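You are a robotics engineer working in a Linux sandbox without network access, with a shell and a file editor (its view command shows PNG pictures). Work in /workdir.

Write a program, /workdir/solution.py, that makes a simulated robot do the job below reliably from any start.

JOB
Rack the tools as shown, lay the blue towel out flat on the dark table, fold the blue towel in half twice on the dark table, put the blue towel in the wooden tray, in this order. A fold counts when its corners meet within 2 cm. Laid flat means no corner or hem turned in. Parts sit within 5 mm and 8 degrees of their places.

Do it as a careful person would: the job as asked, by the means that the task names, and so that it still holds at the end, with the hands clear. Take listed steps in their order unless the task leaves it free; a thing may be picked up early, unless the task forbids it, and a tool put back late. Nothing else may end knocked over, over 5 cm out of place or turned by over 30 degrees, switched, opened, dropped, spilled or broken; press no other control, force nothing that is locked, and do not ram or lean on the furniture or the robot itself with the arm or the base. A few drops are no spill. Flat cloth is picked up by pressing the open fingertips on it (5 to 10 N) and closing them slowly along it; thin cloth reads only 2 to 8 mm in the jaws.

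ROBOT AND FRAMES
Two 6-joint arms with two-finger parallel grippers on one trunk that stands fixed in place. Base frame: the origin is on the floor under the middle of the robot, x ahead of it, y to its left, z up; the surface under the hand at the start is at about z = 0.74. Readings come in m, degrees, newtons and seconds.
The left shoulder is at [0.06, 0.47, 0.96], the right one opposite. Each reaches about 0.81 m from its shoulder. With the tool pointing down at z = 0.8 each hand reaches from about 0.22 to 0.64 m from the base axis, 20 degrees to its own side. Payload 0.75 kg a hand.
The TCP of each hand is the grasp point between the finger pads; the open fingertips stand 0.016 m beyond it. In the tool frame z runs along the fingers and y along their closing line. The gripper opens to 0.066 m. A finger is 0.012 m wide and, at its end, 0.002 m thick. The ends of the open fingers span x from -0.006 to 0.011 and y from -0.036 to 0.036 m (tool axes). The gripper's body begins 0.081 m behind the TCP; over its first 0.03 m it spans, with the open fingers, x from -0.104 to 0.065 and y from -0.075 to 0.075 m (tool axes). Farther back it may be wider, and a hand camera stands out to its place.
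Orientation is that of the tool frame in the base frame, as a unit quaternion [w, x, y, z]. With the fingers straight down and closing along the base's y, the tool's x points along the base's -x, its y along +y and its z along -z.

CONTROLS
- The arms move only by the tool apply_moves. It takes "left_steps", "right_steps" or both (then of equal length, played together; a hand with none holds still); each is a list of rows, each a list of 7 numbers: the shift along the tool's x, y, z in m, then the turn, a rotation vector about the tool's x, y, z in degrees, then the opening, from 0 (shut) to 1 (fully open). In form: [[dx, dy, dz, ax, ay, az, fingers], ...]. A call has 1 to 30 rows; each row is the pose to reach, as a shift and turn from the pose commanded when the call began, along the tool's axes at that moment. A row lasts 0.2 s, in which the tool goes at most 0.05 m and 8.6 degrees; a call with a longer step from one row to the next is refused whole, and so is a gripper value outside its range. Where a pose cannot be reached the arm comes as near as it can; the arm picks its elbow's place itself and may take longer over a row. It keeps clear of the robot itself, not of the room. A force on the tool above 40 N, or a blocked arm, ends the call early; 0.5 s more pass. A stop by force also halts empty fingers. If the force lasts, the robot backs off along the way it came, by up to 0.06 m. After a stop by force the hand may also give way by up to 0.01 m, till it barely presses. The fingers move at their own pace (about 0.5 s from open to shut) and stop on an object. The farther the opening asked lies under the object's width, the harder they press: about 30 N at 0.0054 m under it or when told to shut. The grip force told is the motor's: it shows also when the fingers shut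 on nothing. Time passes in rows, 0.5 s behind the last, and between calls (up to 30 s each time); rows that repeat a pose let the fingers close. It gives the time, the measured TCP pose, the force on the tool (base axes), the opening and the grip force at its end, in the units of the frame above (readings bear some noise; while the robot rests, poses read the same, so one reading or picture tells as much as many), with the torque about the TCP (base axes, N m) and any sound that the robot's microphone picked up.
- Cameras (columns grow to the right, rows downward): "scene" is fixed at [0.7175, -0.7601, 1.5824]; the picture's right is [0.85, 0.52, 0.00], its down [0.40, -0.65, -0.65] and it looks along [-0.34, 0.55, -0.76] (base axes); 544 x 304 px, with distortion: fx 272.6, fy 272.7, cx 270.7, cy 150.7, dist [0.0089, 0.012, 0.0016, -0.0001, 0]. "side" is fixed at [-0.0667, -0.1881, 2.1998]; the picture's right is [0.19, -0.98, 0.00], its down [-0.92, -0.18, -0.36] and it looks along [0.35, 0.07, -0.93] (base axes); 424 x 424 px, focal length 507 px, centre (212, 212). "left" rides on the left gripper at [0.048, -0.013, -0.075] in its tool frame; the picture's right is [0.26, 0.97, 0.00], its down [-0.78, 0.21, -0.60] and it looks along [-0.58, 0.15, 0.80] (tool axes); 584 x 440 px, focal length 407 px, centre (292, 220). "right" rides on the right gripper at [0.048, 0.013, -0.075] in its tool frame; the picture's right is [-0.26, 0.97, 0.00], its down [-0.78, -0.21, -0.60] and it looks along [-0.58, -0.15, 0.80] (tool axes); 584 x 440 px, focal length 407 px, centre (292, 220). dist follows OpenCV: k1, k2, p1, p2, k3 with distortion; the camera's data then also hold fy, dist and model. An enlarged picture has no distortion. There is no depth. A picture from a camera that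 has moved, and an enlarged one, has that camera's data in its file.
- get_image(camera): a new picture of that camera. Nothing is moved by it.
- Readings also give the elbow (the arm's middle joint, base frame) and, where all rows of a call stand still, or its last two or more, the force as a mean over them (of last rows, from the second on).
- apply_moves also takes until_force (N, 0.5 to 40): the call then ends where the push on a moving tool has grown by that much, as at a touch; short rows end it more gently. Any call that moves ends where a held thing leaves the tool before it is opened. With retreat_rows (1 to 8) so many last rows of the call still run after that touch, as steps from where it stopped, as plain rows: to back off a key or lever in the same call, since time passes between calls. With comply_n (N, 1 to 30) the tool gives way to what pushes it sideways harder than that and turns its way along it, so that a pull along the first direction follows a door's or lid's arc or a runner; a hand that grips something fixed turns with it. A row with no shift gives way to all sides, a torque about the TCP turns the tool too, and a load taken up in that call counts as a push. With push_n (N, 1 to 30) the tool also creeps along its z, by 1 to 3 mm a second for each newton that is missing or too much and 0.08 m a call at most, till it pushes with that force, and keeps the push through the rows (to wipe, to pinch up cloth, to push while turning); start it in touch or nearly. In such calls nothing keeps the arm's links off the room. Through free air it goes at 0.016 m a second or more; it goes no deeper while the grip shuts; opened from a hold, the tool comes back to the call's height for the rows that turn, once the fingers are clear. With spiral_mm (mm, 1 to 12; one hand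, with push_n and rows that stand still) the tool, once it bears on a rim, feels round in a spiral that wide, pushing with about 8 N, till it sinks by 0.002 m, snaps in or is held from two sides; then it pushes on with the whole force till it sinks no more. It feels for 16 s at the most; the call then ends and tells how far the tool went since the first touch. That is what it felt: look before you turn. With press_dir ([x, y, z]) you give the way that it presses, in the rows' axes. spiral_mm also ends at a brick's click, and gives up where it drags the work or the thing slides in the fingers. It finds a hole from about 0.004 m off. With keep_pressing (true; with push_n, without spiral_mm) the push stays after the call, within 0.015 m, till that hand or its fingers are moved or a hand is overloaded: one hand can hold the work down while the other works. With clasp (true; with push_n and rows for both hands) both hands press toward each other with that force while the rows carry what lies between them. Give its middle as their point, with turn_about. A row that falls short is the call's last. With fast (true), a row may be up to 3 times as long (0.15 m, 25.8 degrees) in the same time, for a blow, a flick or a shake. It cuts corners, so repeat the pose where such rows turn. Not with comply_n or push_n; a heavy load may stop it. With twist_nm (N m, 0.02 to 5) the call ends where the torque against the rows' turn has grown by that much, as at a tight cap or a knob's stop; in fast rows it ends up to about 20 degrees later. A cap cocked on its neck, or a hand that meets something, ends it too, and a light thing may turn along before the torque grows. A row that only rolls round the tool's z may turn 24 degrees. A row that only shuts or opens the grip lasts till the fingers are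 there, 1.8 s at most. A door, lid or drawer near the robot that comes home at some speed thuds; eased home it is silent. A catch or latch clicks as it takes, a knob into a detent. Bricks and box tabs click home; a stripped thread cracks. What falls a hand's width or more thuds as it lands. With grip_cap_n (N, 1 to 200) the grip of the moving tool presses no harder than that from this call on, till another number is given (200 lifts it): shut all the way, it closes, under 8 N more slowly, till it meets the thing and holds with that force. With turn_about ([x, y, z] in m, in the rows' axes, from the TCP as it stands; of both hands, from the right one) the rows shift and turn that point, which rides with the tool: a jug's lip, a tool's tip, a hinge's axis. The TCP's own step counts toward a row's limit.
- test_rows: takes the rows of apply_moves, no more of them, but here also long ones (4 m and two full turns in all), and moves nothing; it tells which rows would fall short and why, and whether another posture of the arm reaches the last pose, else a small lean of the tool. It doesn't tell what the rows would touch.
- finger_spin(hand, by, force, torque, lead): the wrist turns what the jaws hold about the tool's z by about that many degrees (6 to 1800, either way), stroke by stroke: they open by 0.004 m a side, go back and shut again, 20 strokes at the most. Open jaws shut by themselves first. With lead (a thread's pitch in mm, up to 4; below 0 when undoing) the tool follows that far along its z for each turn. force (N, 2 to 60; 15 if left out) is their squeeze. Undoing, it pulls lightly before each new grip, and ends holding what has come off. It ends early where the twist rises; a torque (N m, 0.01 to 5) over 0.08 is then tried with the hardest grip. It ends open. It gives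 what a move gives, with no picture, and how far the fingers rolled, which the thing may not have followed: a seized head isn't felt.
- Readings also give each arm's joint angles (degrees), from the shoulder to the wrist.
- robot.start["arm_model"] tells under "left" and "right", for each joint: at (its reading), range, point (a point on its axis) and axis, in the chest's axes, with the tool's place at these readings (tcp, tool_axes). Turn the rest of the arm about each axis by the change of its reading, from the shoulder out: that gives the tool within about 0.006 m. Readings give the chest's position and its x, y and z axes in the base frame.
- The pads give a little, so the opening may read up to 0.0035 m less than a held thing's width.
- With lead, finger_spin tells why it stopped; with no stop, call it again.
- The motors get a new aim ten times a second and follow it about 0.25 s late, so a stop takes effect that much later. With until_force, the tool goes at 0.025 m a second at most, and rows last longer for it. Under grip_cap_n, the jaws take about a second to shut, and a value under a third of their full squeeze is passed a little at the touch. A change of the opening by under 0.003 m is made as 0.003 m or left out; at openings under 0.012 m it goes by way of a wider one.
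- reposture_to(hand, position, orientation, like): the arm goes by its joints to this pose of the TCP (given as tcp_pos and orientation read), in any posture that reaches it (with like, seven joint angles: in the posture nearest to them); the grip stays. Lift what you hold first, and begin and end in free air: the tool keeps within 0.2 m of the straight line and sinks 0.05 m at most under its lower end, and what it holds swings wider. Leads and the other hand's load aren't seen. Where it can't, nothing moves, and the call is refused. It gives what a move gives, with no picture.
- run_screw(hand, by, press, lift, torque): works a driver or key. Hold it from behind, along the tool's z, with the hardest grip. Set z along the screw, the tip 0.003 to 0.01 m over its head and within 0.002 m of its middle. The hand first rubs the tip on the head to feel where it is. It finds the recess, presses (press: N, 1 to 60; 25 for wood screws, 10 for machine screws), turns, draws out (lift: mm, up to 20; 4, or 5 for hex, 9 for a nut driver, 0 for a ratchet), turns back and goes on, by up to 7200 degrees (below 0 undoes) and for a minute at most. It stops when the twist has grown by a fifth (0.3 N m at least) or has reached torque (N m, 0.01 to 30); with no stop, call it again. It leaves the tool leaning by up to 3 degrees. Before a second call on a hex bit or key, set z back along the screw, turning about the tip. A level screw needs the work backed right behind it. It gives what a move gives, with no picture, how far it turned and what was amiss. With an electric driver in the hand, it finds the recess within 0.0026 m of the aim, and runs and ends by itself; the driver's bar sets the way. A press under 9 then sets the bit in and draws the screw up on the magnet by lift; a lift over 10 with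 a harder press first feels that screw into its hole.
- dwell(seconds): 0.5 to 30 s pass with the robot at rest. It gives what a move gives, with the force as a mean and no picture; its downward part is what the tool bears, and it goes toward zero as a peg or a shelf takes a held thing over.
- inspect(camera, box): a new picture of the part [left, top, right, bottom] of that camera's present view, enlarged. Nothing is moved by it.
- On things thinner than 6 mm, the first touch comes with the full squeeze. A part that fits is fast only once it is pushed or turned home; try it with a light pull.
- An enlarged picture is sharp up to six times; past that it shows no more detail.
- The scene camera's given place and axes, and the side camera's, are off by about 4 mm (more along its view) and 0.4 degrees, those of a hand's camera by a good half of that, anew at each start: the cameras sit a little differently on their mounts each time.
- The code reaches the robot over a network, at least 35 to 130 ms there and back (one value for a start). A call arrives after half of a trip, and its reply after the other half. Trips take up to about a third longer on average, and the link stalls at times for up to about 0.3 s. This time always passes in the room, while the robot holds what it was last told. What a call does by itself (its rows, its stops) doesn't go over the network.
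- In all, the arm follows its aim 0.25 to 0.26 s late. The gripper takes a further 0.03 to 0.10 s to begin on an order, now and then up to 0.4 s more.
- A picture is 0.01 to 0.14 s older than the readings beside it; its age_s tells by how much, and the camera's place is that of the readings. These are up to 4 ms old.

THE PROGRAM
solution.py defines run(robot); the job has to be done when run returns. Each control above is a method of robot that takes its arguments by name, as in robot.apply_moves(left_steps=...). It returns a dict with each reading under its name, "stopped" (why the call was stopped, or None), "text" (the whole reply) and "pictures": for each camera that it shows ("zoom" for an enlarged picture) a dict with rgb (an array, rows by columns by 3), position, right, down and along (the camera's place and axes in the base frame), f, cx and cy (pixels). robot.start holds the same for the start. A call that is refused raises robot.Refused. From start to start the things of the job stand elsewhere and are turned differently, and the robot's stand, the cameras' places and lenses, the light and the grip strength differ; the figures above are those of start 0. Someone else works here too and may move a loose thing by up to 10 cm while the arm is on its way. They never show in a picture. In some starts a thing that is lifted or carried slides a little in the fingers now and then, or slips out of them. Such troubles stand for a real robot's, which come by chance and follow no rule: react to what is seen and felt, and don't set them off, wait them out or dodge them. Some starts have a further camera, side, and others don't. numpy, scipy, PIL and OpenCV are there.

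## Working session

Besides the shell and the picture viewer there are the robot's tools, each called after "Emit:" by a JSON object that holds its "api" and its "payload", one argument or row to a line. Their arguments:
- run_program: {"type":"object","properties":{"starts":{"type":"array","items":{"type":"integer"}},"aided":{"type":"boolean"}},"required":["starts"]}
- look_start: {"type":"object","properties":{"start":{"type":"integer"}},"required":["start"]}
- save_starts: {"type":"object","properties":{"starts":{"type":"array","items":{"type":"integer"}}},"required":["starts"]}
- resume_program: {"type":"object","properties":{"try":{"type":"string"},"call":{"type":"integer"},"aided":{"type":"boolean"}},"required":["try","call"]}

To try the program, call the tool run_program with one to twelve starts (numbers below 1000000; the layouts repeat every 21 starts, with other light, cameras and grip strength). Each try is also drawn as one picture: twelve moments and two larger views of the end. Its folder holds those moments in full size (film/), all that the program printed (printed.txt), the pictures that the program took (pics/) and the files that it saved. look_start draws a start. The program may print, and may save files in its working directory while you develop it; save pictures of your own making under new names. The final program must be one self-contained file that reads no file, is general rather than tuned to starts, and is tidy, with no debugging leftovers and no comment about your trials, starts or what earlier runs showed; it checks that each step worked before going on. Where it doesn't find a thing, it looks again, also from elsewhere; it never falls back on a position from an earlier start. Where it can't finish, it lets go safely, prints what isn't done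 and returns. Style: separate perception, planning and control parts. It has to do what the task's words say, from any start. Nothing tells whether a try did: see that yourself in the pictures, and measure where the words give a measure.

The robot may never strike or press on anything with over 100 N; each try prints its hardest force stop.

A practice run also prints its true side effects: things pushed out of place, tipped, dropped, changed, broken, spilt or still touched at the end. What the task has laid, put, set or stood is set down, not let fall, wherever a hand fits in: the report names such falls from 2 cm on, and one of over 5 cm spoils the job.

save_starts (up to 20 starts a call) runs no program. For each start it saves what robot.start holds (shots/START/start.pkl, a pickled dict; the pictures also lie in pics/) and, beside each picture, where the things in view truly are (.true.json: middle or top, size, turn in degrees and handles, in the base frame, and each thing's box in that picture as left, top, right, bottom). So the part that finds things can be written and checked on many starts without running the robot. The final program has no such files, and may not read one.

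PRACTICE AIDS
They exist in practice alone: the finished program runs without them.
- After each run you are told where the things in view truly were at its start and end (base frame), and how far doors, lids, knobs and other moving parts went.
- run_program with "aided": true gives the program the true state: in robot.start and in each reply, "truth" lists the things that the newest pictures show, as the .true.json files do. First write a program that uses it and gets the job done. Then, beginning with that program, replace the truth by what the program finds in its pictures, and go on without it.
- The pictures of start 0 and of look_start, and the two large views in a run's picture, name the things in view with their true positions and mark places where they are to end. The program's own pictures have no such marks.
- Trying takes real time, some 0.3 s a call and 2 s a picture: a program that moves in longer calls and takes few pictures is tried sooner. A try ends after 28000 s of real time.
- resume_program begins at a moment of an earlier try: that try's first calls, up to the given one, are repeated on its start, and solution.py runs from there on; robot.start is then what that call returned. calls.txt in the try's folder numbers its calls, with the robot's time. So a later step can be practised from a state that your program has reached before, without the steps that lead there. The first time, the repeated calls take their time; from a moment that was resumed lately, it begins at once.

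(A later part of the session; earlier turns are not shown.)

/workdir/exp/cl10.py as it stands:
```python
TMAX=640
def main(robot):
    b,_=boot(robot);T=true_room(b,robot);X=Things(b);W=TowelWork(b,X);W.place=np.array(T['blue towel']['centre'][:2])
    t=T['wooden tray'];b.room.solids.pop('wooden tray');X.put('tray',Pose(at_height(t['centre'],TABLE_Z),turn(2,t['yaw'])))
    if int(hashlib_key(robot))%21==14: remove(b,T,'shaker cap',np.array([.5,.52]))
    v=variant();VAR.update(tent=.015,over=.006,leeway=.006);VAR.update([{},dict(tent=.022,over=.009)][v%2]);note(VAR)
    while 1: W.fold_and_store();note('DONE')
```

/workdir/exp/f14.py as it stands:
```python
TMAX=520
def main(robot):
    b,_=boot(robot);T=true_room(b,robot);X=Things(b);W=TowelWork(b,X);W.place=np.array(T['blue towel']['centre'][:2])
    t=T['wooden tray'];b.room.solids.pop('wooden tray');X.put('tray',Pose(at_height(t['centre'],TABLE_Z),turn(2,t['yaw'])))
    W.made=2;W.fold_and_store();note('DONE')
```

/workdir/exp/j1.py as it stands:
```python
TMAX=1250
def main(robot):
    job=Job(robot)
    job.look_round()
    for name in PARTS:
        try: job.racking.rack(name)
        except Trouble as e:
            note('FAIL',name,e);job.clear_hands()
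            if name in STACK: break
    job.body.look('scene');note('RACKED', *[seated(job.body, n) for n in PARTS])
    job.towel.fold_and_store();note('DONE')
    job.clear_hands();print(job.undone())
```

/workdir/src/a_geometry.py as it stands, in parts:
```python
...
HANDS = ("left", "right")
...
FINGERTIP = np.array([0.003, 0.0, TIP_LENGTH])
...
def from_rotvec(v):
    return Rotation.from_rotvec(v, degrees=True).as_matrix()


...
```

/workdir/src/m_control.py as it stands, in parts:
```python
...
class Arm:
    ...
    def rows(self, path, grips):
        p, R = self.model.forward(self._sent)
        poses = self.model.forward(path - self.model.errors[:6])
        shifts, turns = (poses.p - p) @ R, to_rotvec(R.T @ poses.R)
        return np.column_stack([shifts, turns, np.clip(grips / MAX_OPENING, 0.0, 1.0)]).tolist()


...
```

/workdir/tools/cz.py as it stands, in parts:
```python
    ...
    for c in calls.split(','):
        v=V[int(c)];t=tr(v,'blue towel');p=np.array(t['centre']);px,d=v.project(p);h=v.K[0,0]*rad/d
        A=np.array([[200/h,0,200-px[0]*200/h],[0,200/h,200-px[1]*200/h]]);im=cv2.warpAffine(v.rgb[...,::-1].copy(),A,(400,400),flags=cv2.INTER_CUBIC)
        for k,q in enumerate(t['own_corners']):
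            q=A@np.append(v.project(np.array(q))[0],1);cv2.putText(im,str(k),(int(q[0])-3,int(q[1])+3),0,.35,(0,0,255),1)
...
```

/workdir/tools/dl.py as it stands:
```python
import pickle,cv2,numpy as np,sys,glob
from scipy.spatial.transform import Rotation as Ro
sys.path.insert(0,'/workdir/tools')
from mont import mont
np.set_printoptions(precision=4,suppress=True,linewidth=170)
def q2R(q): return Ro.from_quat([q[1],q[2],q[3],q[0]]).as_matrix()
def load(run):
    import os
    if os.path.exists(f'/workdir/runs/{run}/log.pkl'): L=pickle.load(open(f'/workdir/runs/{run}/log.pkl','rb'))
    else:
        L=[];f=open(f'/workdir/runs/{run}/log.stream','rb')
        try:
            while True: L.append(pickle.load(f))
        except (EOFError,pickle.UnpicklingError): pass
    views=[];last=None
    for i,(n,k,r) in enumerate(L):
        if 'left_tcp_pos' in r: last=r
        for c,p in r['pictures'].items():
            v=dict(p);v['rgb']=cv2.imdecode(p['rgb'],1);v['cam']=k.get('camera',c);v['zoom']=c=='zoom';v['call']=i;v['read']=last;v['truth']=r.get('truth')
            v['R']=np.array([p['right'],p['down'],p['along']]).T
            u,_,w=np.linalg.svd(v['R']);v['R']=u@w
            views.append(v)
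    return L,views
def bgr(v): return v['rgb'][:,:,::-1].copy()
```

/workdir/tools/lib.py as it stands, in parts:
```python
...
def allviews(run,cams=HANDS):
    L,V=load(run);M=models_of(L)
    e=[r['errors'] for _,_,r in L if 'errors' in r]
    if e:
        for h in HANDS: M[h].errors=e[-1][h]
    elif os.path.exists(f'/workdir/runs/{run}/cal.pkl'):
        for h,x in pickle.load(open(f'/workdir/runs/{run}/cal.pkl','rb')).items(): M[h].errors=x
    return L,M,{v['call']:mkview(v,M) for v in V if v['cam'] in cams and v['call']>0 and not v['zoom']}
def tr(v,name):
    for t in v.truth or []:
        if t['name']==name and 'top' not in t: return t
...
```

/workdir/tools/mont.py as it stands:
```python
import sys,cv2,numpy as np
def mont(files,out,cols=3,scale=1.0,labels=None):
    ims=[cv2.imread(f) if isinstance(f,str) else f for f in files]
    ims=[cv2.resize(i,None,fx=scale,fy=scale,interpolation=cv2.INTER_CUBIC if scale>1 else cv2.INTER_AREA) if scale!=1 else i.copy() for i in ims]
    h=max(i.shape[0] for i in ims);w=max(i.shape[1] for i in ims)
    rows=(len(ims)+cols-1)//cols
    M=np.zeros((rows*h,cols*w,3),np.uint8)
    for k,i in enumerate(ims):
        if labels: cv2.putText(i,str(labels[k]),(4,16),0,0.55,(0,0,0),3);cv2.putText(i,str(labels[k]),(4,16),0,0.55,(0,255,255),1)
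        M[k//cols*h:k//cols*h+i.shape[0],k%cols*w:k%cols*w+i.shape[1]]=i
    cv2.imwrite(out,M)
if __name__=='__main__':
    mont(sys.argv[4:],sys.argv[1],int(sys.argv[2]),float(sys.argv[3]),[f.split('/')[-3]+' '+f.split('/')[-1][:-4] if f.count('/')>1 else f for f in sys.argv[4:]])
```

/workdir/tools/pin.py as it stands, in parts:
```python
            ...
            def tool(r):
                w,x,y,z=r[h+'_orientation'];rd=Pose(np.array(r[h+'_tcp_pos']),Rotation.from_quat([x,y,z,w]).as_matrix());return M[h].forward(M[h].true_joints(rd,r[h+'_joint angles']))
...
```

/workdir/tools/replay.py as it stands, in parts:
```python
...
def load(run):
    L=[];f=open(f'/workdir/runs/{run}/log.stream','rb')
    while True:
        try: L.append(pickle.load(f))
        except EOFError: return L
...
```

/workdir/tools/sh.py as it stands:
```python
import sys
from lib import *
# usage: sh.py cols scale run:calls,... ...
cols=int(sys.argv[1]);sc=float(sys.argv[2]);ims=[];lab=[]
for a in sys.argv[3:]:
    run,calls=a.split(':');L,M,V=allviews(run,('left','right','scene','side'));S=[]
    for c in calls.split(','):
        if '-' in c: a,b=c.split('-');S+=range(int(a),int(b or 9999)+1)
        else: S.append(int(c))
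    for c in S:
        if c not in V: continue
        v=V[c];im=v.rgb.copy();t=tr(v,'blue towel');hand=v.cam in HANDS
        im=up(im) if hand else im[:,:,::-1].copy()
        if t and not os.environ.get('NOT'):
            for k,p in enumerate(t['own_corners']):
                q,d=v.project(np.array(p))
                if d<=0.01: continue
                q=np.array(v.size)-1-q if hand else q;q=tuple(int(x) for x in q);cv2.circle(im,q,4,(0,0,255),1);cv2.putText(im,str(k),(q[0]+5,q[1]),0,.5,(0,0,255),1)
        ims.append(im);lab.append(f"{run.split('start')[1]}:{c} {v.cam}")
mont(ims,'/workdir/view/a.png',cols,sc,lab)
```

View /workdir/view/a.png

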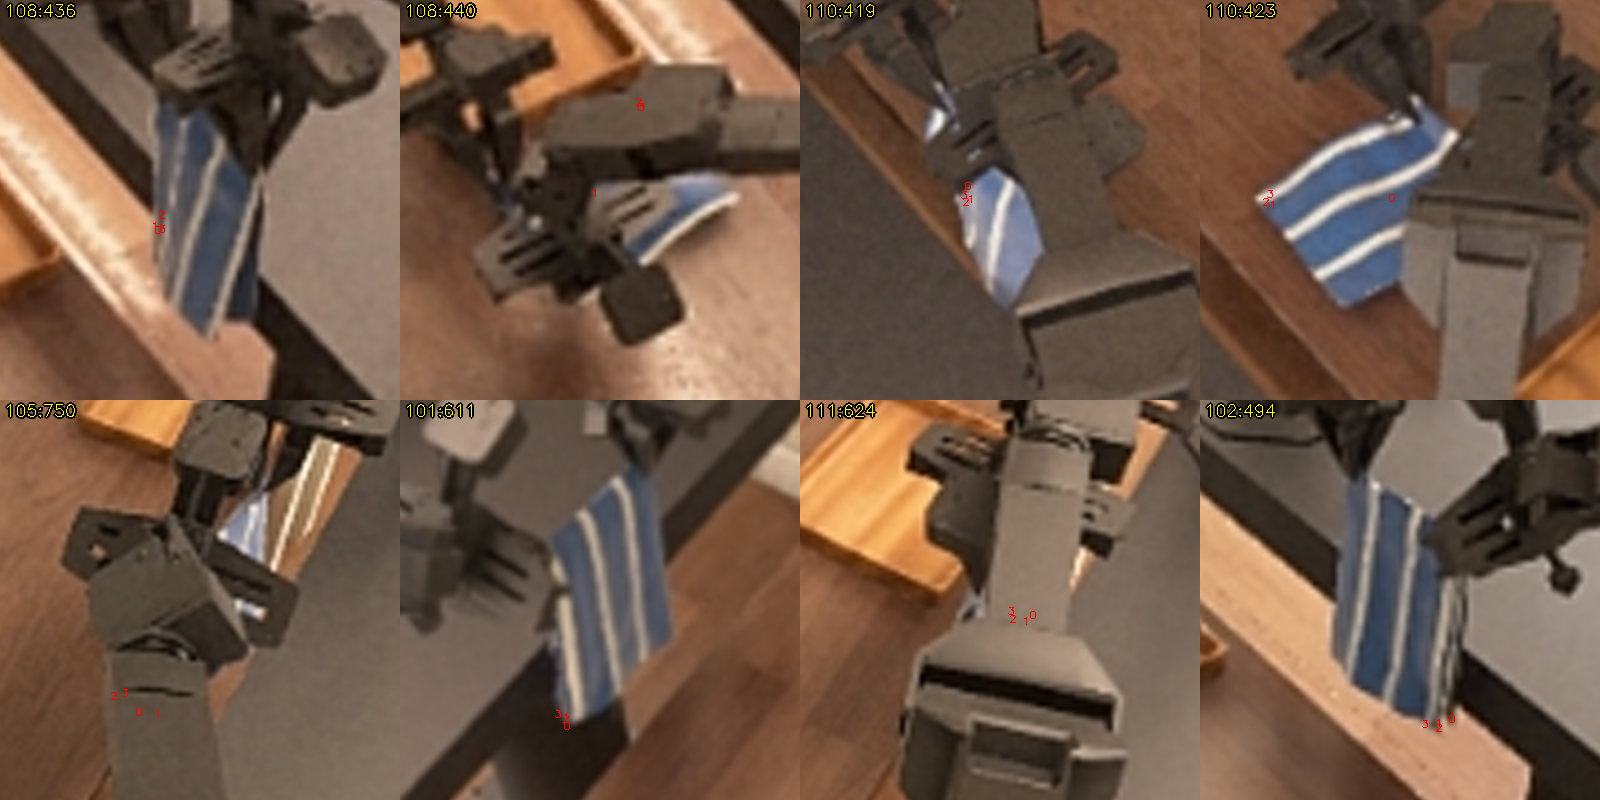

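```bash
cd /workdir/tools; cat > rows.py <<'EOF'
import sys
from lib import *
run=sys.argv[1];a,b=int(sys.argv[2]),int(sys.argv[3]);L,V=load(run);st=int(sys.argv[4]) if len(sys.argv)>4 else 2
for n in range(a,b+1):
    name,k,r=L[n]
    if name!='apply_moves': continue
    prev=next(L[m][2] for m in range(n-1,0,-1) if 'left_tcp_pos' in L[m][2])
    for h in HANDS:
        if h+'_steps' not in k: continue
        R=q2R(prev[h+'_orientation']);p=np.array(prev[h+'_tcp_pos']);rows=np.array(k[h+'_steps']);RR=R@from_rotvec(rows[:,3:6]);tips=p+rows[:,:3]@R.T+RR@FINGERTIP
        print(n,h[0],len(rows),' '.join('%d,%d,%d/%d'%(*(t-[0,0,.74])*1e3,np.degrees(np.arccos(-x[2,2]))) for t,x in list(zip(tips,RR))[::-st][::-1]))
EOF
python rows.py 068_start108 435 439; python rows.py 068_start110 418 422; python rows.py 068_start111 624 625
```

```text
435 l 21 441,68,220/8 425,67,219/4 404,66,219/0 381,64,219/2 354,62,219/4 323,57,219/6 290,52,220/10 255,44,219/13 224,35,219/16 218,32,219/16 218,32,219/16
435 r 21 340,47,217/50 326,33,216/43 308,16,215/35 291,0,214/29 274,-18,214/29 257,-37,215/32 242,-54,217/35 229,-70,218/40 218,-81,220/44 216,-83,220/45 216,-83,220/45
437 l 22 218,33,214/14 218,34,187/11 217,34,160/9 217,36,133/6 216,37,106/4 225,36,98/2 238,36,98/1 250,35,98/1 263,35,97/2 294,35,97/1 322,36,98/3
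437 r 22 215,-82,211/42 218,-85,182/40 221,-86,156/43 222,-87,130/45 221,-86,104/46 232,-87,96/44 245,-88,95/39 256,-88,95/32 266,-87,95/28 295,-84,97/31 321,-82,98/35
438 l 9 323,34,94/3 348,34,74/2 377,34,52/1 406,34,30/2 424,34,17/3
438 r 9 323,-81,98/36 349,-81,79/35 379,-81,57/35 408,-81,36/36 426,-81,23/36
439 l 3 434,35,12/3 444,35,7/3
439 r 3 435,-78,17/36 445,-78,10/36
418 l 20 336,-14,217/53 317,-11,214/44 298,-8,212/36 279,-7,210/32 261,-7,208/30 247,-9,208/32 234,-14,209/37 223,-20,210/43 221,-22,210/44 221,-22,210/44
418 r 20 437,-37,222/16 415,-53,221/12 388,-71,221/8 356,-89,220/4 324,-104,220/5 292,-117,221/9 259,-128,221/12 229,-136,221/14 222,-138,221/15 222,-138,221/15
420 l 20 219,-23,198/43 223,-20,166/44 226,-19,134/47 226,-19,103/50 236,-18,87/49 257,-17,86/45 275,-16,85/40 293,-17,86/36 310,-20,87/36 321,-21,89/39
420 r 20 224,-136,208/14 224,-136,176/14 223,-137,144/14 222,-138,113/14 232,-138,96/13 253,-137,96/12 273,-137,96/11 294,-136,95/10 315,-137,95/9 328,-137,95/8
421 l 9 323,-26,95/40 349,-25,76/40 379,-25,54/40 408,-24,33/40 426,-24,20/41
421 r 9 330,-139,97/8 356,-139,77/8 385,-138,55/9 414,-138,34/8 432,-138,20/8
422 l 3 434,-27,16/41 444,-27,8/41
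422 r 3 441,-138,14/8 451,-138,7/8
625 l 24 218,-11,215/7 218,-11,188/6 217,-11,162/5 217,-10,135/4 217,-10,109/2 220,-10,99/0 226,-11,99/2 231,-11,99/5 237,-12,98/7 248,-11,98/8 295,-11,98/0 323,-11,98/2
625 r 24 214,-121,217/43 217,-123,189/41 218,-123,163/44 219,-124,137/46 218,-123,111/47 223,-123,102/45 230,-124,101/41 237,-125,101/35 241,-125,101/29 251,-123,102/29 294,-121,102/31 320,-120,102/35
```

```bash
cd /workdir; for s in 101 102 104 105 108 111; do awk '/packet edge/{p=1} p{print; if(/scooped/)p=0}' runs/068_start$s/o.txt | grep -E "packet|miss|scooped|!" | cut -c1-100 | sed -E "s/ +/ /g; s/\[ /[/g" | tr '\n' ' ' | sed -E "s/(\[[0-9]+ [0-9]+s\] packet)/\n$s \1/g; s/\[[0-9]+ [0-9]+s\] (miss|scoo)/\1/g" | cut -c1-170; done; python - <<'EOF'
import json,glob
for f in sorted(glob.glob('/workdir/shots/0/pics/*scene*.true.json')):
    t=json.load(open(f));print([x for x in (t if isinstance(t,list) else t.get('things',t)) if 'table' in str(x)])
EOF
cd tools; python - <<'EOF'
from dl import *
for s,a,b in ((104,662,682),(105,765,786),(102,509,530),(101,628,648)):
    L,V=load('068_start%d'%s);print([v['call'] for v in V if a<=v['call']<=b])
EOF
```

```text
101 [632 946s] packet edge [0.4737 -0.093 ] -0.002240477576851845 11 miss [0.1 -0.9 -2.8] [0. -0. -0.4] F [-3. -3. 6.]  scooped 0.0029 22.3 [327 -160 743] [267 -145 741] 

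102 [514 724s] packet edge [0.4823 -0.0817] -0.00179955966770649 13 miss [1.4 1.2 -1.3] [-0.1 -0.1 -0.2] F [-7. -7. 5.]  scooped 0.0075 13.2 [298 6 745] [287 -1 746] [289

104 [666 993s] packet edge [0.4833 -0.0914] -0.0009374995529651646 11 miss [1.4 2. -2.3] [0.3 -0.6 -0.2] F [-6. -5. 4.]  scooped 0.0029 17.8 [291 -165 742] [296 -170 741]
104 [699 1032s] packet edge [0.4613 -0.0868] -0.0007539060711860661 11 miss [0.9 2.1 -2.3] [0.3 -0.5 -0.1] F [-6. -6. 5.]  scooped 0.0029 18.2 [270 -171 742] [275 -176 74
104 [730 1067s] packet edge [0.4466 -0.1076] 0.0027426774799823757 11 miss [0.9 0.7 -2.1] [0.3 0. -0.2] F [-5. -4. 5.]  scooped 0.0 17.2 [270 -171 742] [275 -175 741] [29

105 [770 1143s] packet edge [0.4788 -0.0909] -0.0008852523565292363 11 miss [-0.2 0.3 -1. ] [-0.1 0. -0.3] F [-7. -6. 5.]  scooped 0.0032 20.2 [285 18 742] [297 9 758] [3
105 [799 1178s] packet edge [0.4578 -0.0805] 0.0009375005215406414 11 miss [0.4 1.1 -1. ] [0.2 -0.4 -0.2] F [1. -0. 6.]  scooped 0.0029 20.3 [262 20 742] [278 15 757] [31
105 [828 1212s] packet edge [0.4355 -0.0945] 0.0020000017434358593 11 miss [0.3 -0.8 -0.8] [-0.2 0.2 -0.4] F [-2. -2. 7.]  scooped 0.0 24.0 [262 20 742] [278 15 757] [310

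108 [451 626s] packet edge [0.4824 -0.0371] -0.0006020502001047139 21 miss [3.9 2.2 -0.4] [0.4 -0.8 -0.2] F [-1. -1. 3.]  scooped 0.0058 16.9 [295 -111 741] [375 -53 741]

111 [645 986s] packet edge [0.4803 -0.0766] -0.00035546764731407207 13 miss [1. 0. -1.8] [0.3 -0.2 -0.2] F [-1. -1. 6.]  scooped 0.0042 25.9 [296 -159 747] [293 -155 746]
[{'name': 'dark table', 'top': [0.63, -0.1, 0.74], 'size': [1.48, 0.74], 'yaw': -90.0}]
[662, 664, 666, 672, 674, 676, 678, 680, 682]
[765, 767, 770, 776, 778, 780, 782, 784, 786]
[509, 511, 514, 520, 522, 524, 526, 528, 530]
[628, 630, 632, 638, 640, 642, 644, 646, 648]
```

```bash
cd /workdir/tools; rm -f ../view/a.png; python sh.py 6 0.5 068_start104:672,674,676,678,680,682 068_start105:776,778,780,782,784,786 068_start102:520,522,524,526,528,530 068_start101:638,640,642,644,646,648 067_start98:65,67,69,71,73,75 2>&1 | tail -2
```

```text
(no output)
```

View /workdir/view/a.png

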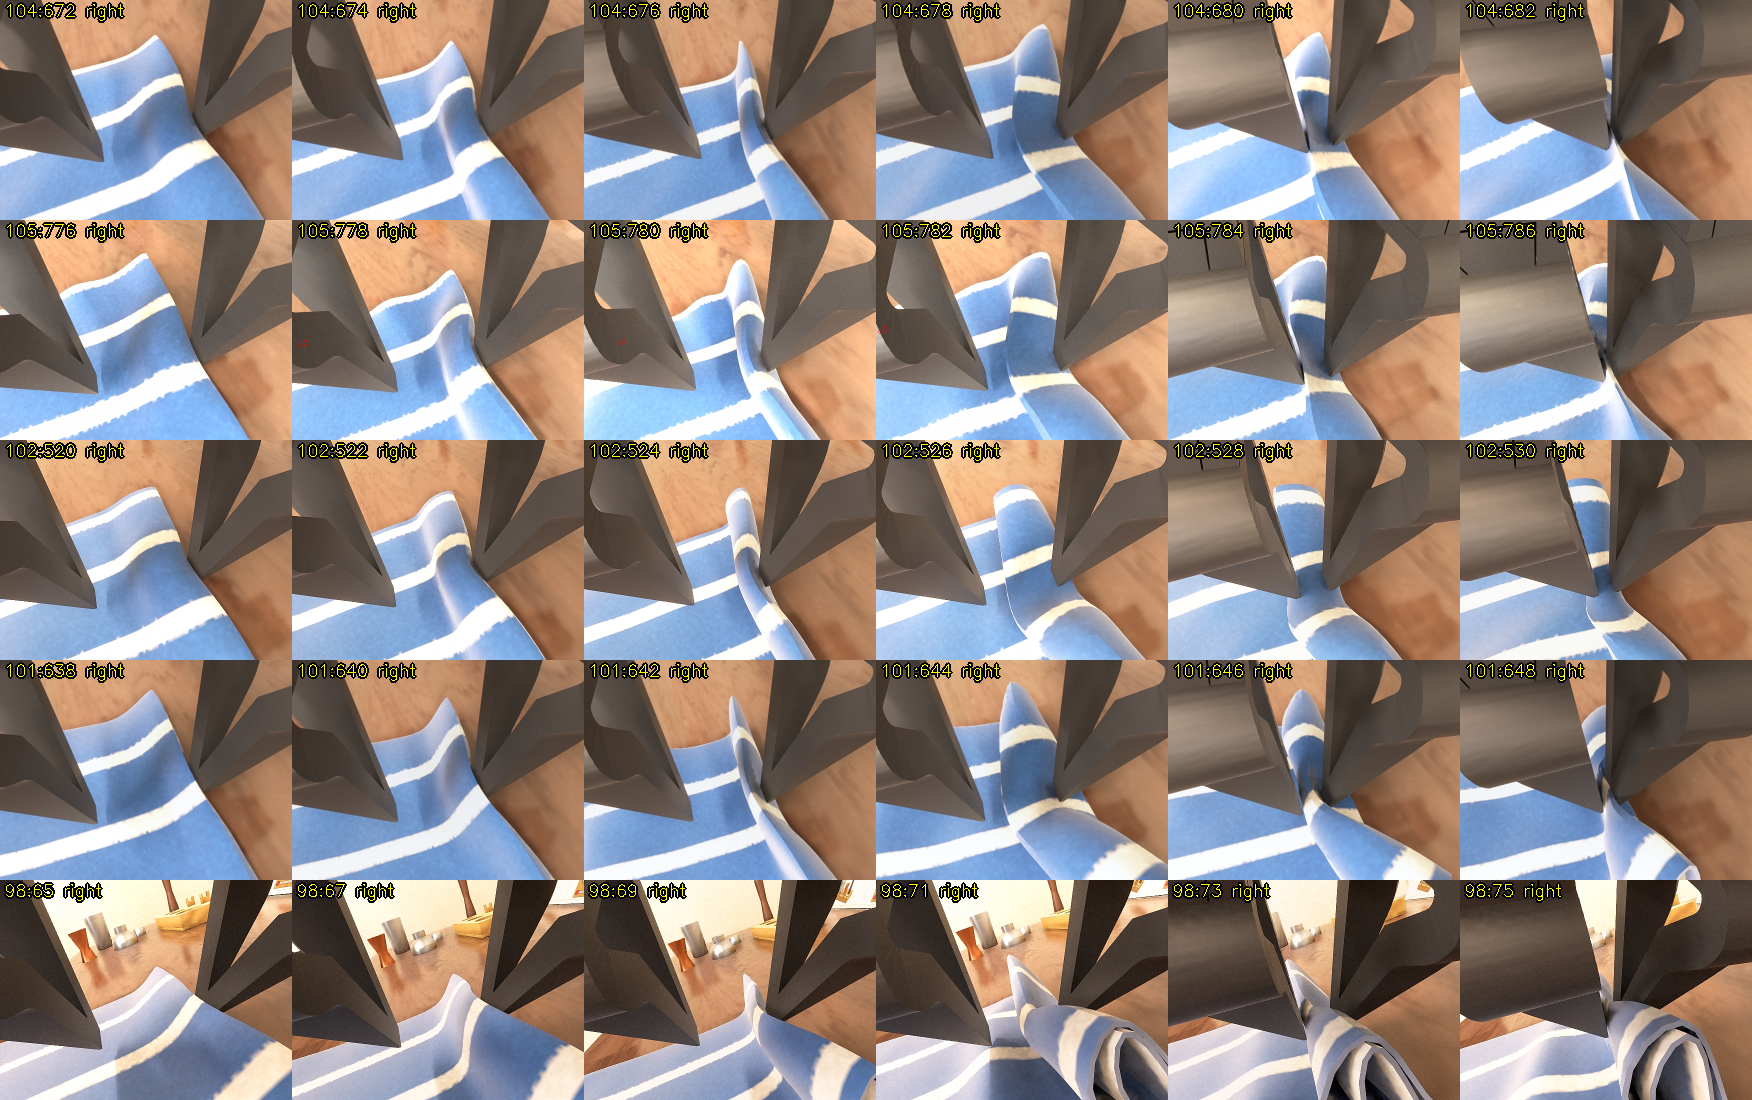

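```bash
cd /workdir/tools; cat > t_.py <<'EOF'
from lib import *
for run,cs in (('068_start104',(666,672,674,676,678,680,682)),('068_start105',(770,776,778,780,782,784,786)),('068_start101',(632,638,640,642,644,646,648)),('068_start102',(514,520,522,524,526,528,530)),('068_start108',(451,457,459,461,463,465,467)),('068_start111',(645,651,653,655,657,659,661)),('067_start98',(59,65,67,69,71,73,75))):
    L,M,V=allviews(run);c0=np.array(tr(V[cs[0]],'blue towel')['own_corners']);out=[]
    for c in cs[1:]:
        v=V[c];t=tr(v,'blue towel');w=v.read['right_gripper_width'];tip=v.tool.p+v.tool.R@FINGERTIP;o=min((tip+s*w/2*v.tool.R[:,1] for s in(-1,1)),key=lambda p:-p[0])
        out.append('%s o(%.0f,%.0f)'%(((np.array(t['own_corners'])-c0)[:,0]*1e3).round().astype(int),o[0]*1e3,(o[2]-.74)*1e3))
    print(run[-3:],' '.join(out).replace('  ',' '))
EOF
python t_.py
```

```text
104 [0 0 0 0] o(472,6) [0 0 0 0] o(463,18) [0 0 0 0] o(443,31) [-8 -9 -8 -8] o(441,7) [-14 -14 -13 -14] o(438,8) [-15 -15 -9 -15] o(436,9)
105 [0 0 0 0] o(471,4) [ 0 -1 -1 0] o(459,22) [ 0 -1 -1 0] o(439,31) [-11 -11 -12 -12] o(437,8) [-16 -16 -17 -17] o(435,9) [-18 -13 -19 -18] o(432,10)
101 [0 0 0 0] o(463,3) [ 0 0 0 -1] o(450,18) [ 0 0 0 -1] o(434,30) [-5 -7 -7 -9] o(430,5) [ -7 -12 -12 -10] o(427,8) [-12 -17 -17 -15] o(425,10)
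102 [ 0 0 -1 0] o(472,4) [ 0 0 -1 0] o(461,18) [ 0 0 -1 0] o(441,33) [-1 -1 -2 -1] o(442,11) [-11 -12 -12 -11] o(433,8) [ -3 -12 -12 -11] o(434,9)
108 [0 0 0 0] o(471,7) [ 0 0 0 -1] o(461,21) [ 0 0 0 -1] o(443,32) [ 0 0 0 -1] o(440,9) [-1 -1 -1 -1] o(438,11) [-1 -1 -1 -2] o(438,14)
111 [0 0 0 0] o(472,3) [0 0 0 0] o(459,19) [0 0 0 0] o(443,31) [0 0 0 0] o(438,7) [-1 -1 0 -1] o(437,9) [-4 -4 -3 -4] o(435,10)
t98 [0 0 0 0] o(478,7) [0 0 0 0] o(466,22) [0 0 0 0] o(448,36) [0 0 0 0] o(444,10) [-2 -2 -1 -2] o(445,11) [-7 -6 -6 -6] o(443,14)
```

```bash
cd /workdir; wc -l src/*.py exp/dev*.py exp/j1.py exp/cl10.py exp/f14.py; cat tools/build.sh; grep -c "#DEV" src/*.py; grep -n "VAR" src/*.py | head
```

```text
   302 src/a_geometry.py
   224 src/b_views.py
   117 src/c_things.py
   190 src/d_thing_sight.py
   263 src/e_towel_sight.py
   174 src/g_planning.py
   191 src/h_towel_plan.py
    96 src/i_rack_plan.py
   279 src/m_control.py
   105 src/p_survey.py
   272 src/q_rack.py
   545 src/r_towel.py
    50 src/z_job.py
    54 exp/dev.py
     9 exp/dev2.py
    74 exp/dev3.py
    12 exp/j1.py
     7 exp/cl10.py
     5 exp/f14.py
  2969 total
#!/bin/bash
cd /workdir; (echo 'import os;os.environ["OMP_NUM_THREADS"]=os.environ["OPENBLAS_NUM_THREADS"]="1"'; cat src/*.py exp/dev.py exp/dev2.py exp/dev3.py "$@") > solution.py; python3 -m py_compile solution.py
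python3 tools/lint.py solution.py; echo -n 0 > exp/counter
src/a_geometry.py:1
src/b_views.py:0
src/c_things.py:0
src/d_thing_sight.py:0
src/e_towel_sight.py:0
src/g_planning.py:0
src/h_towel_plan.py:1
src/i_rack_plan.py:0
src/m_control.py:4
src/p_survey.py:2
src/q_rack.py:12
src/r_towel.py:29
src/z_job.py:3
```

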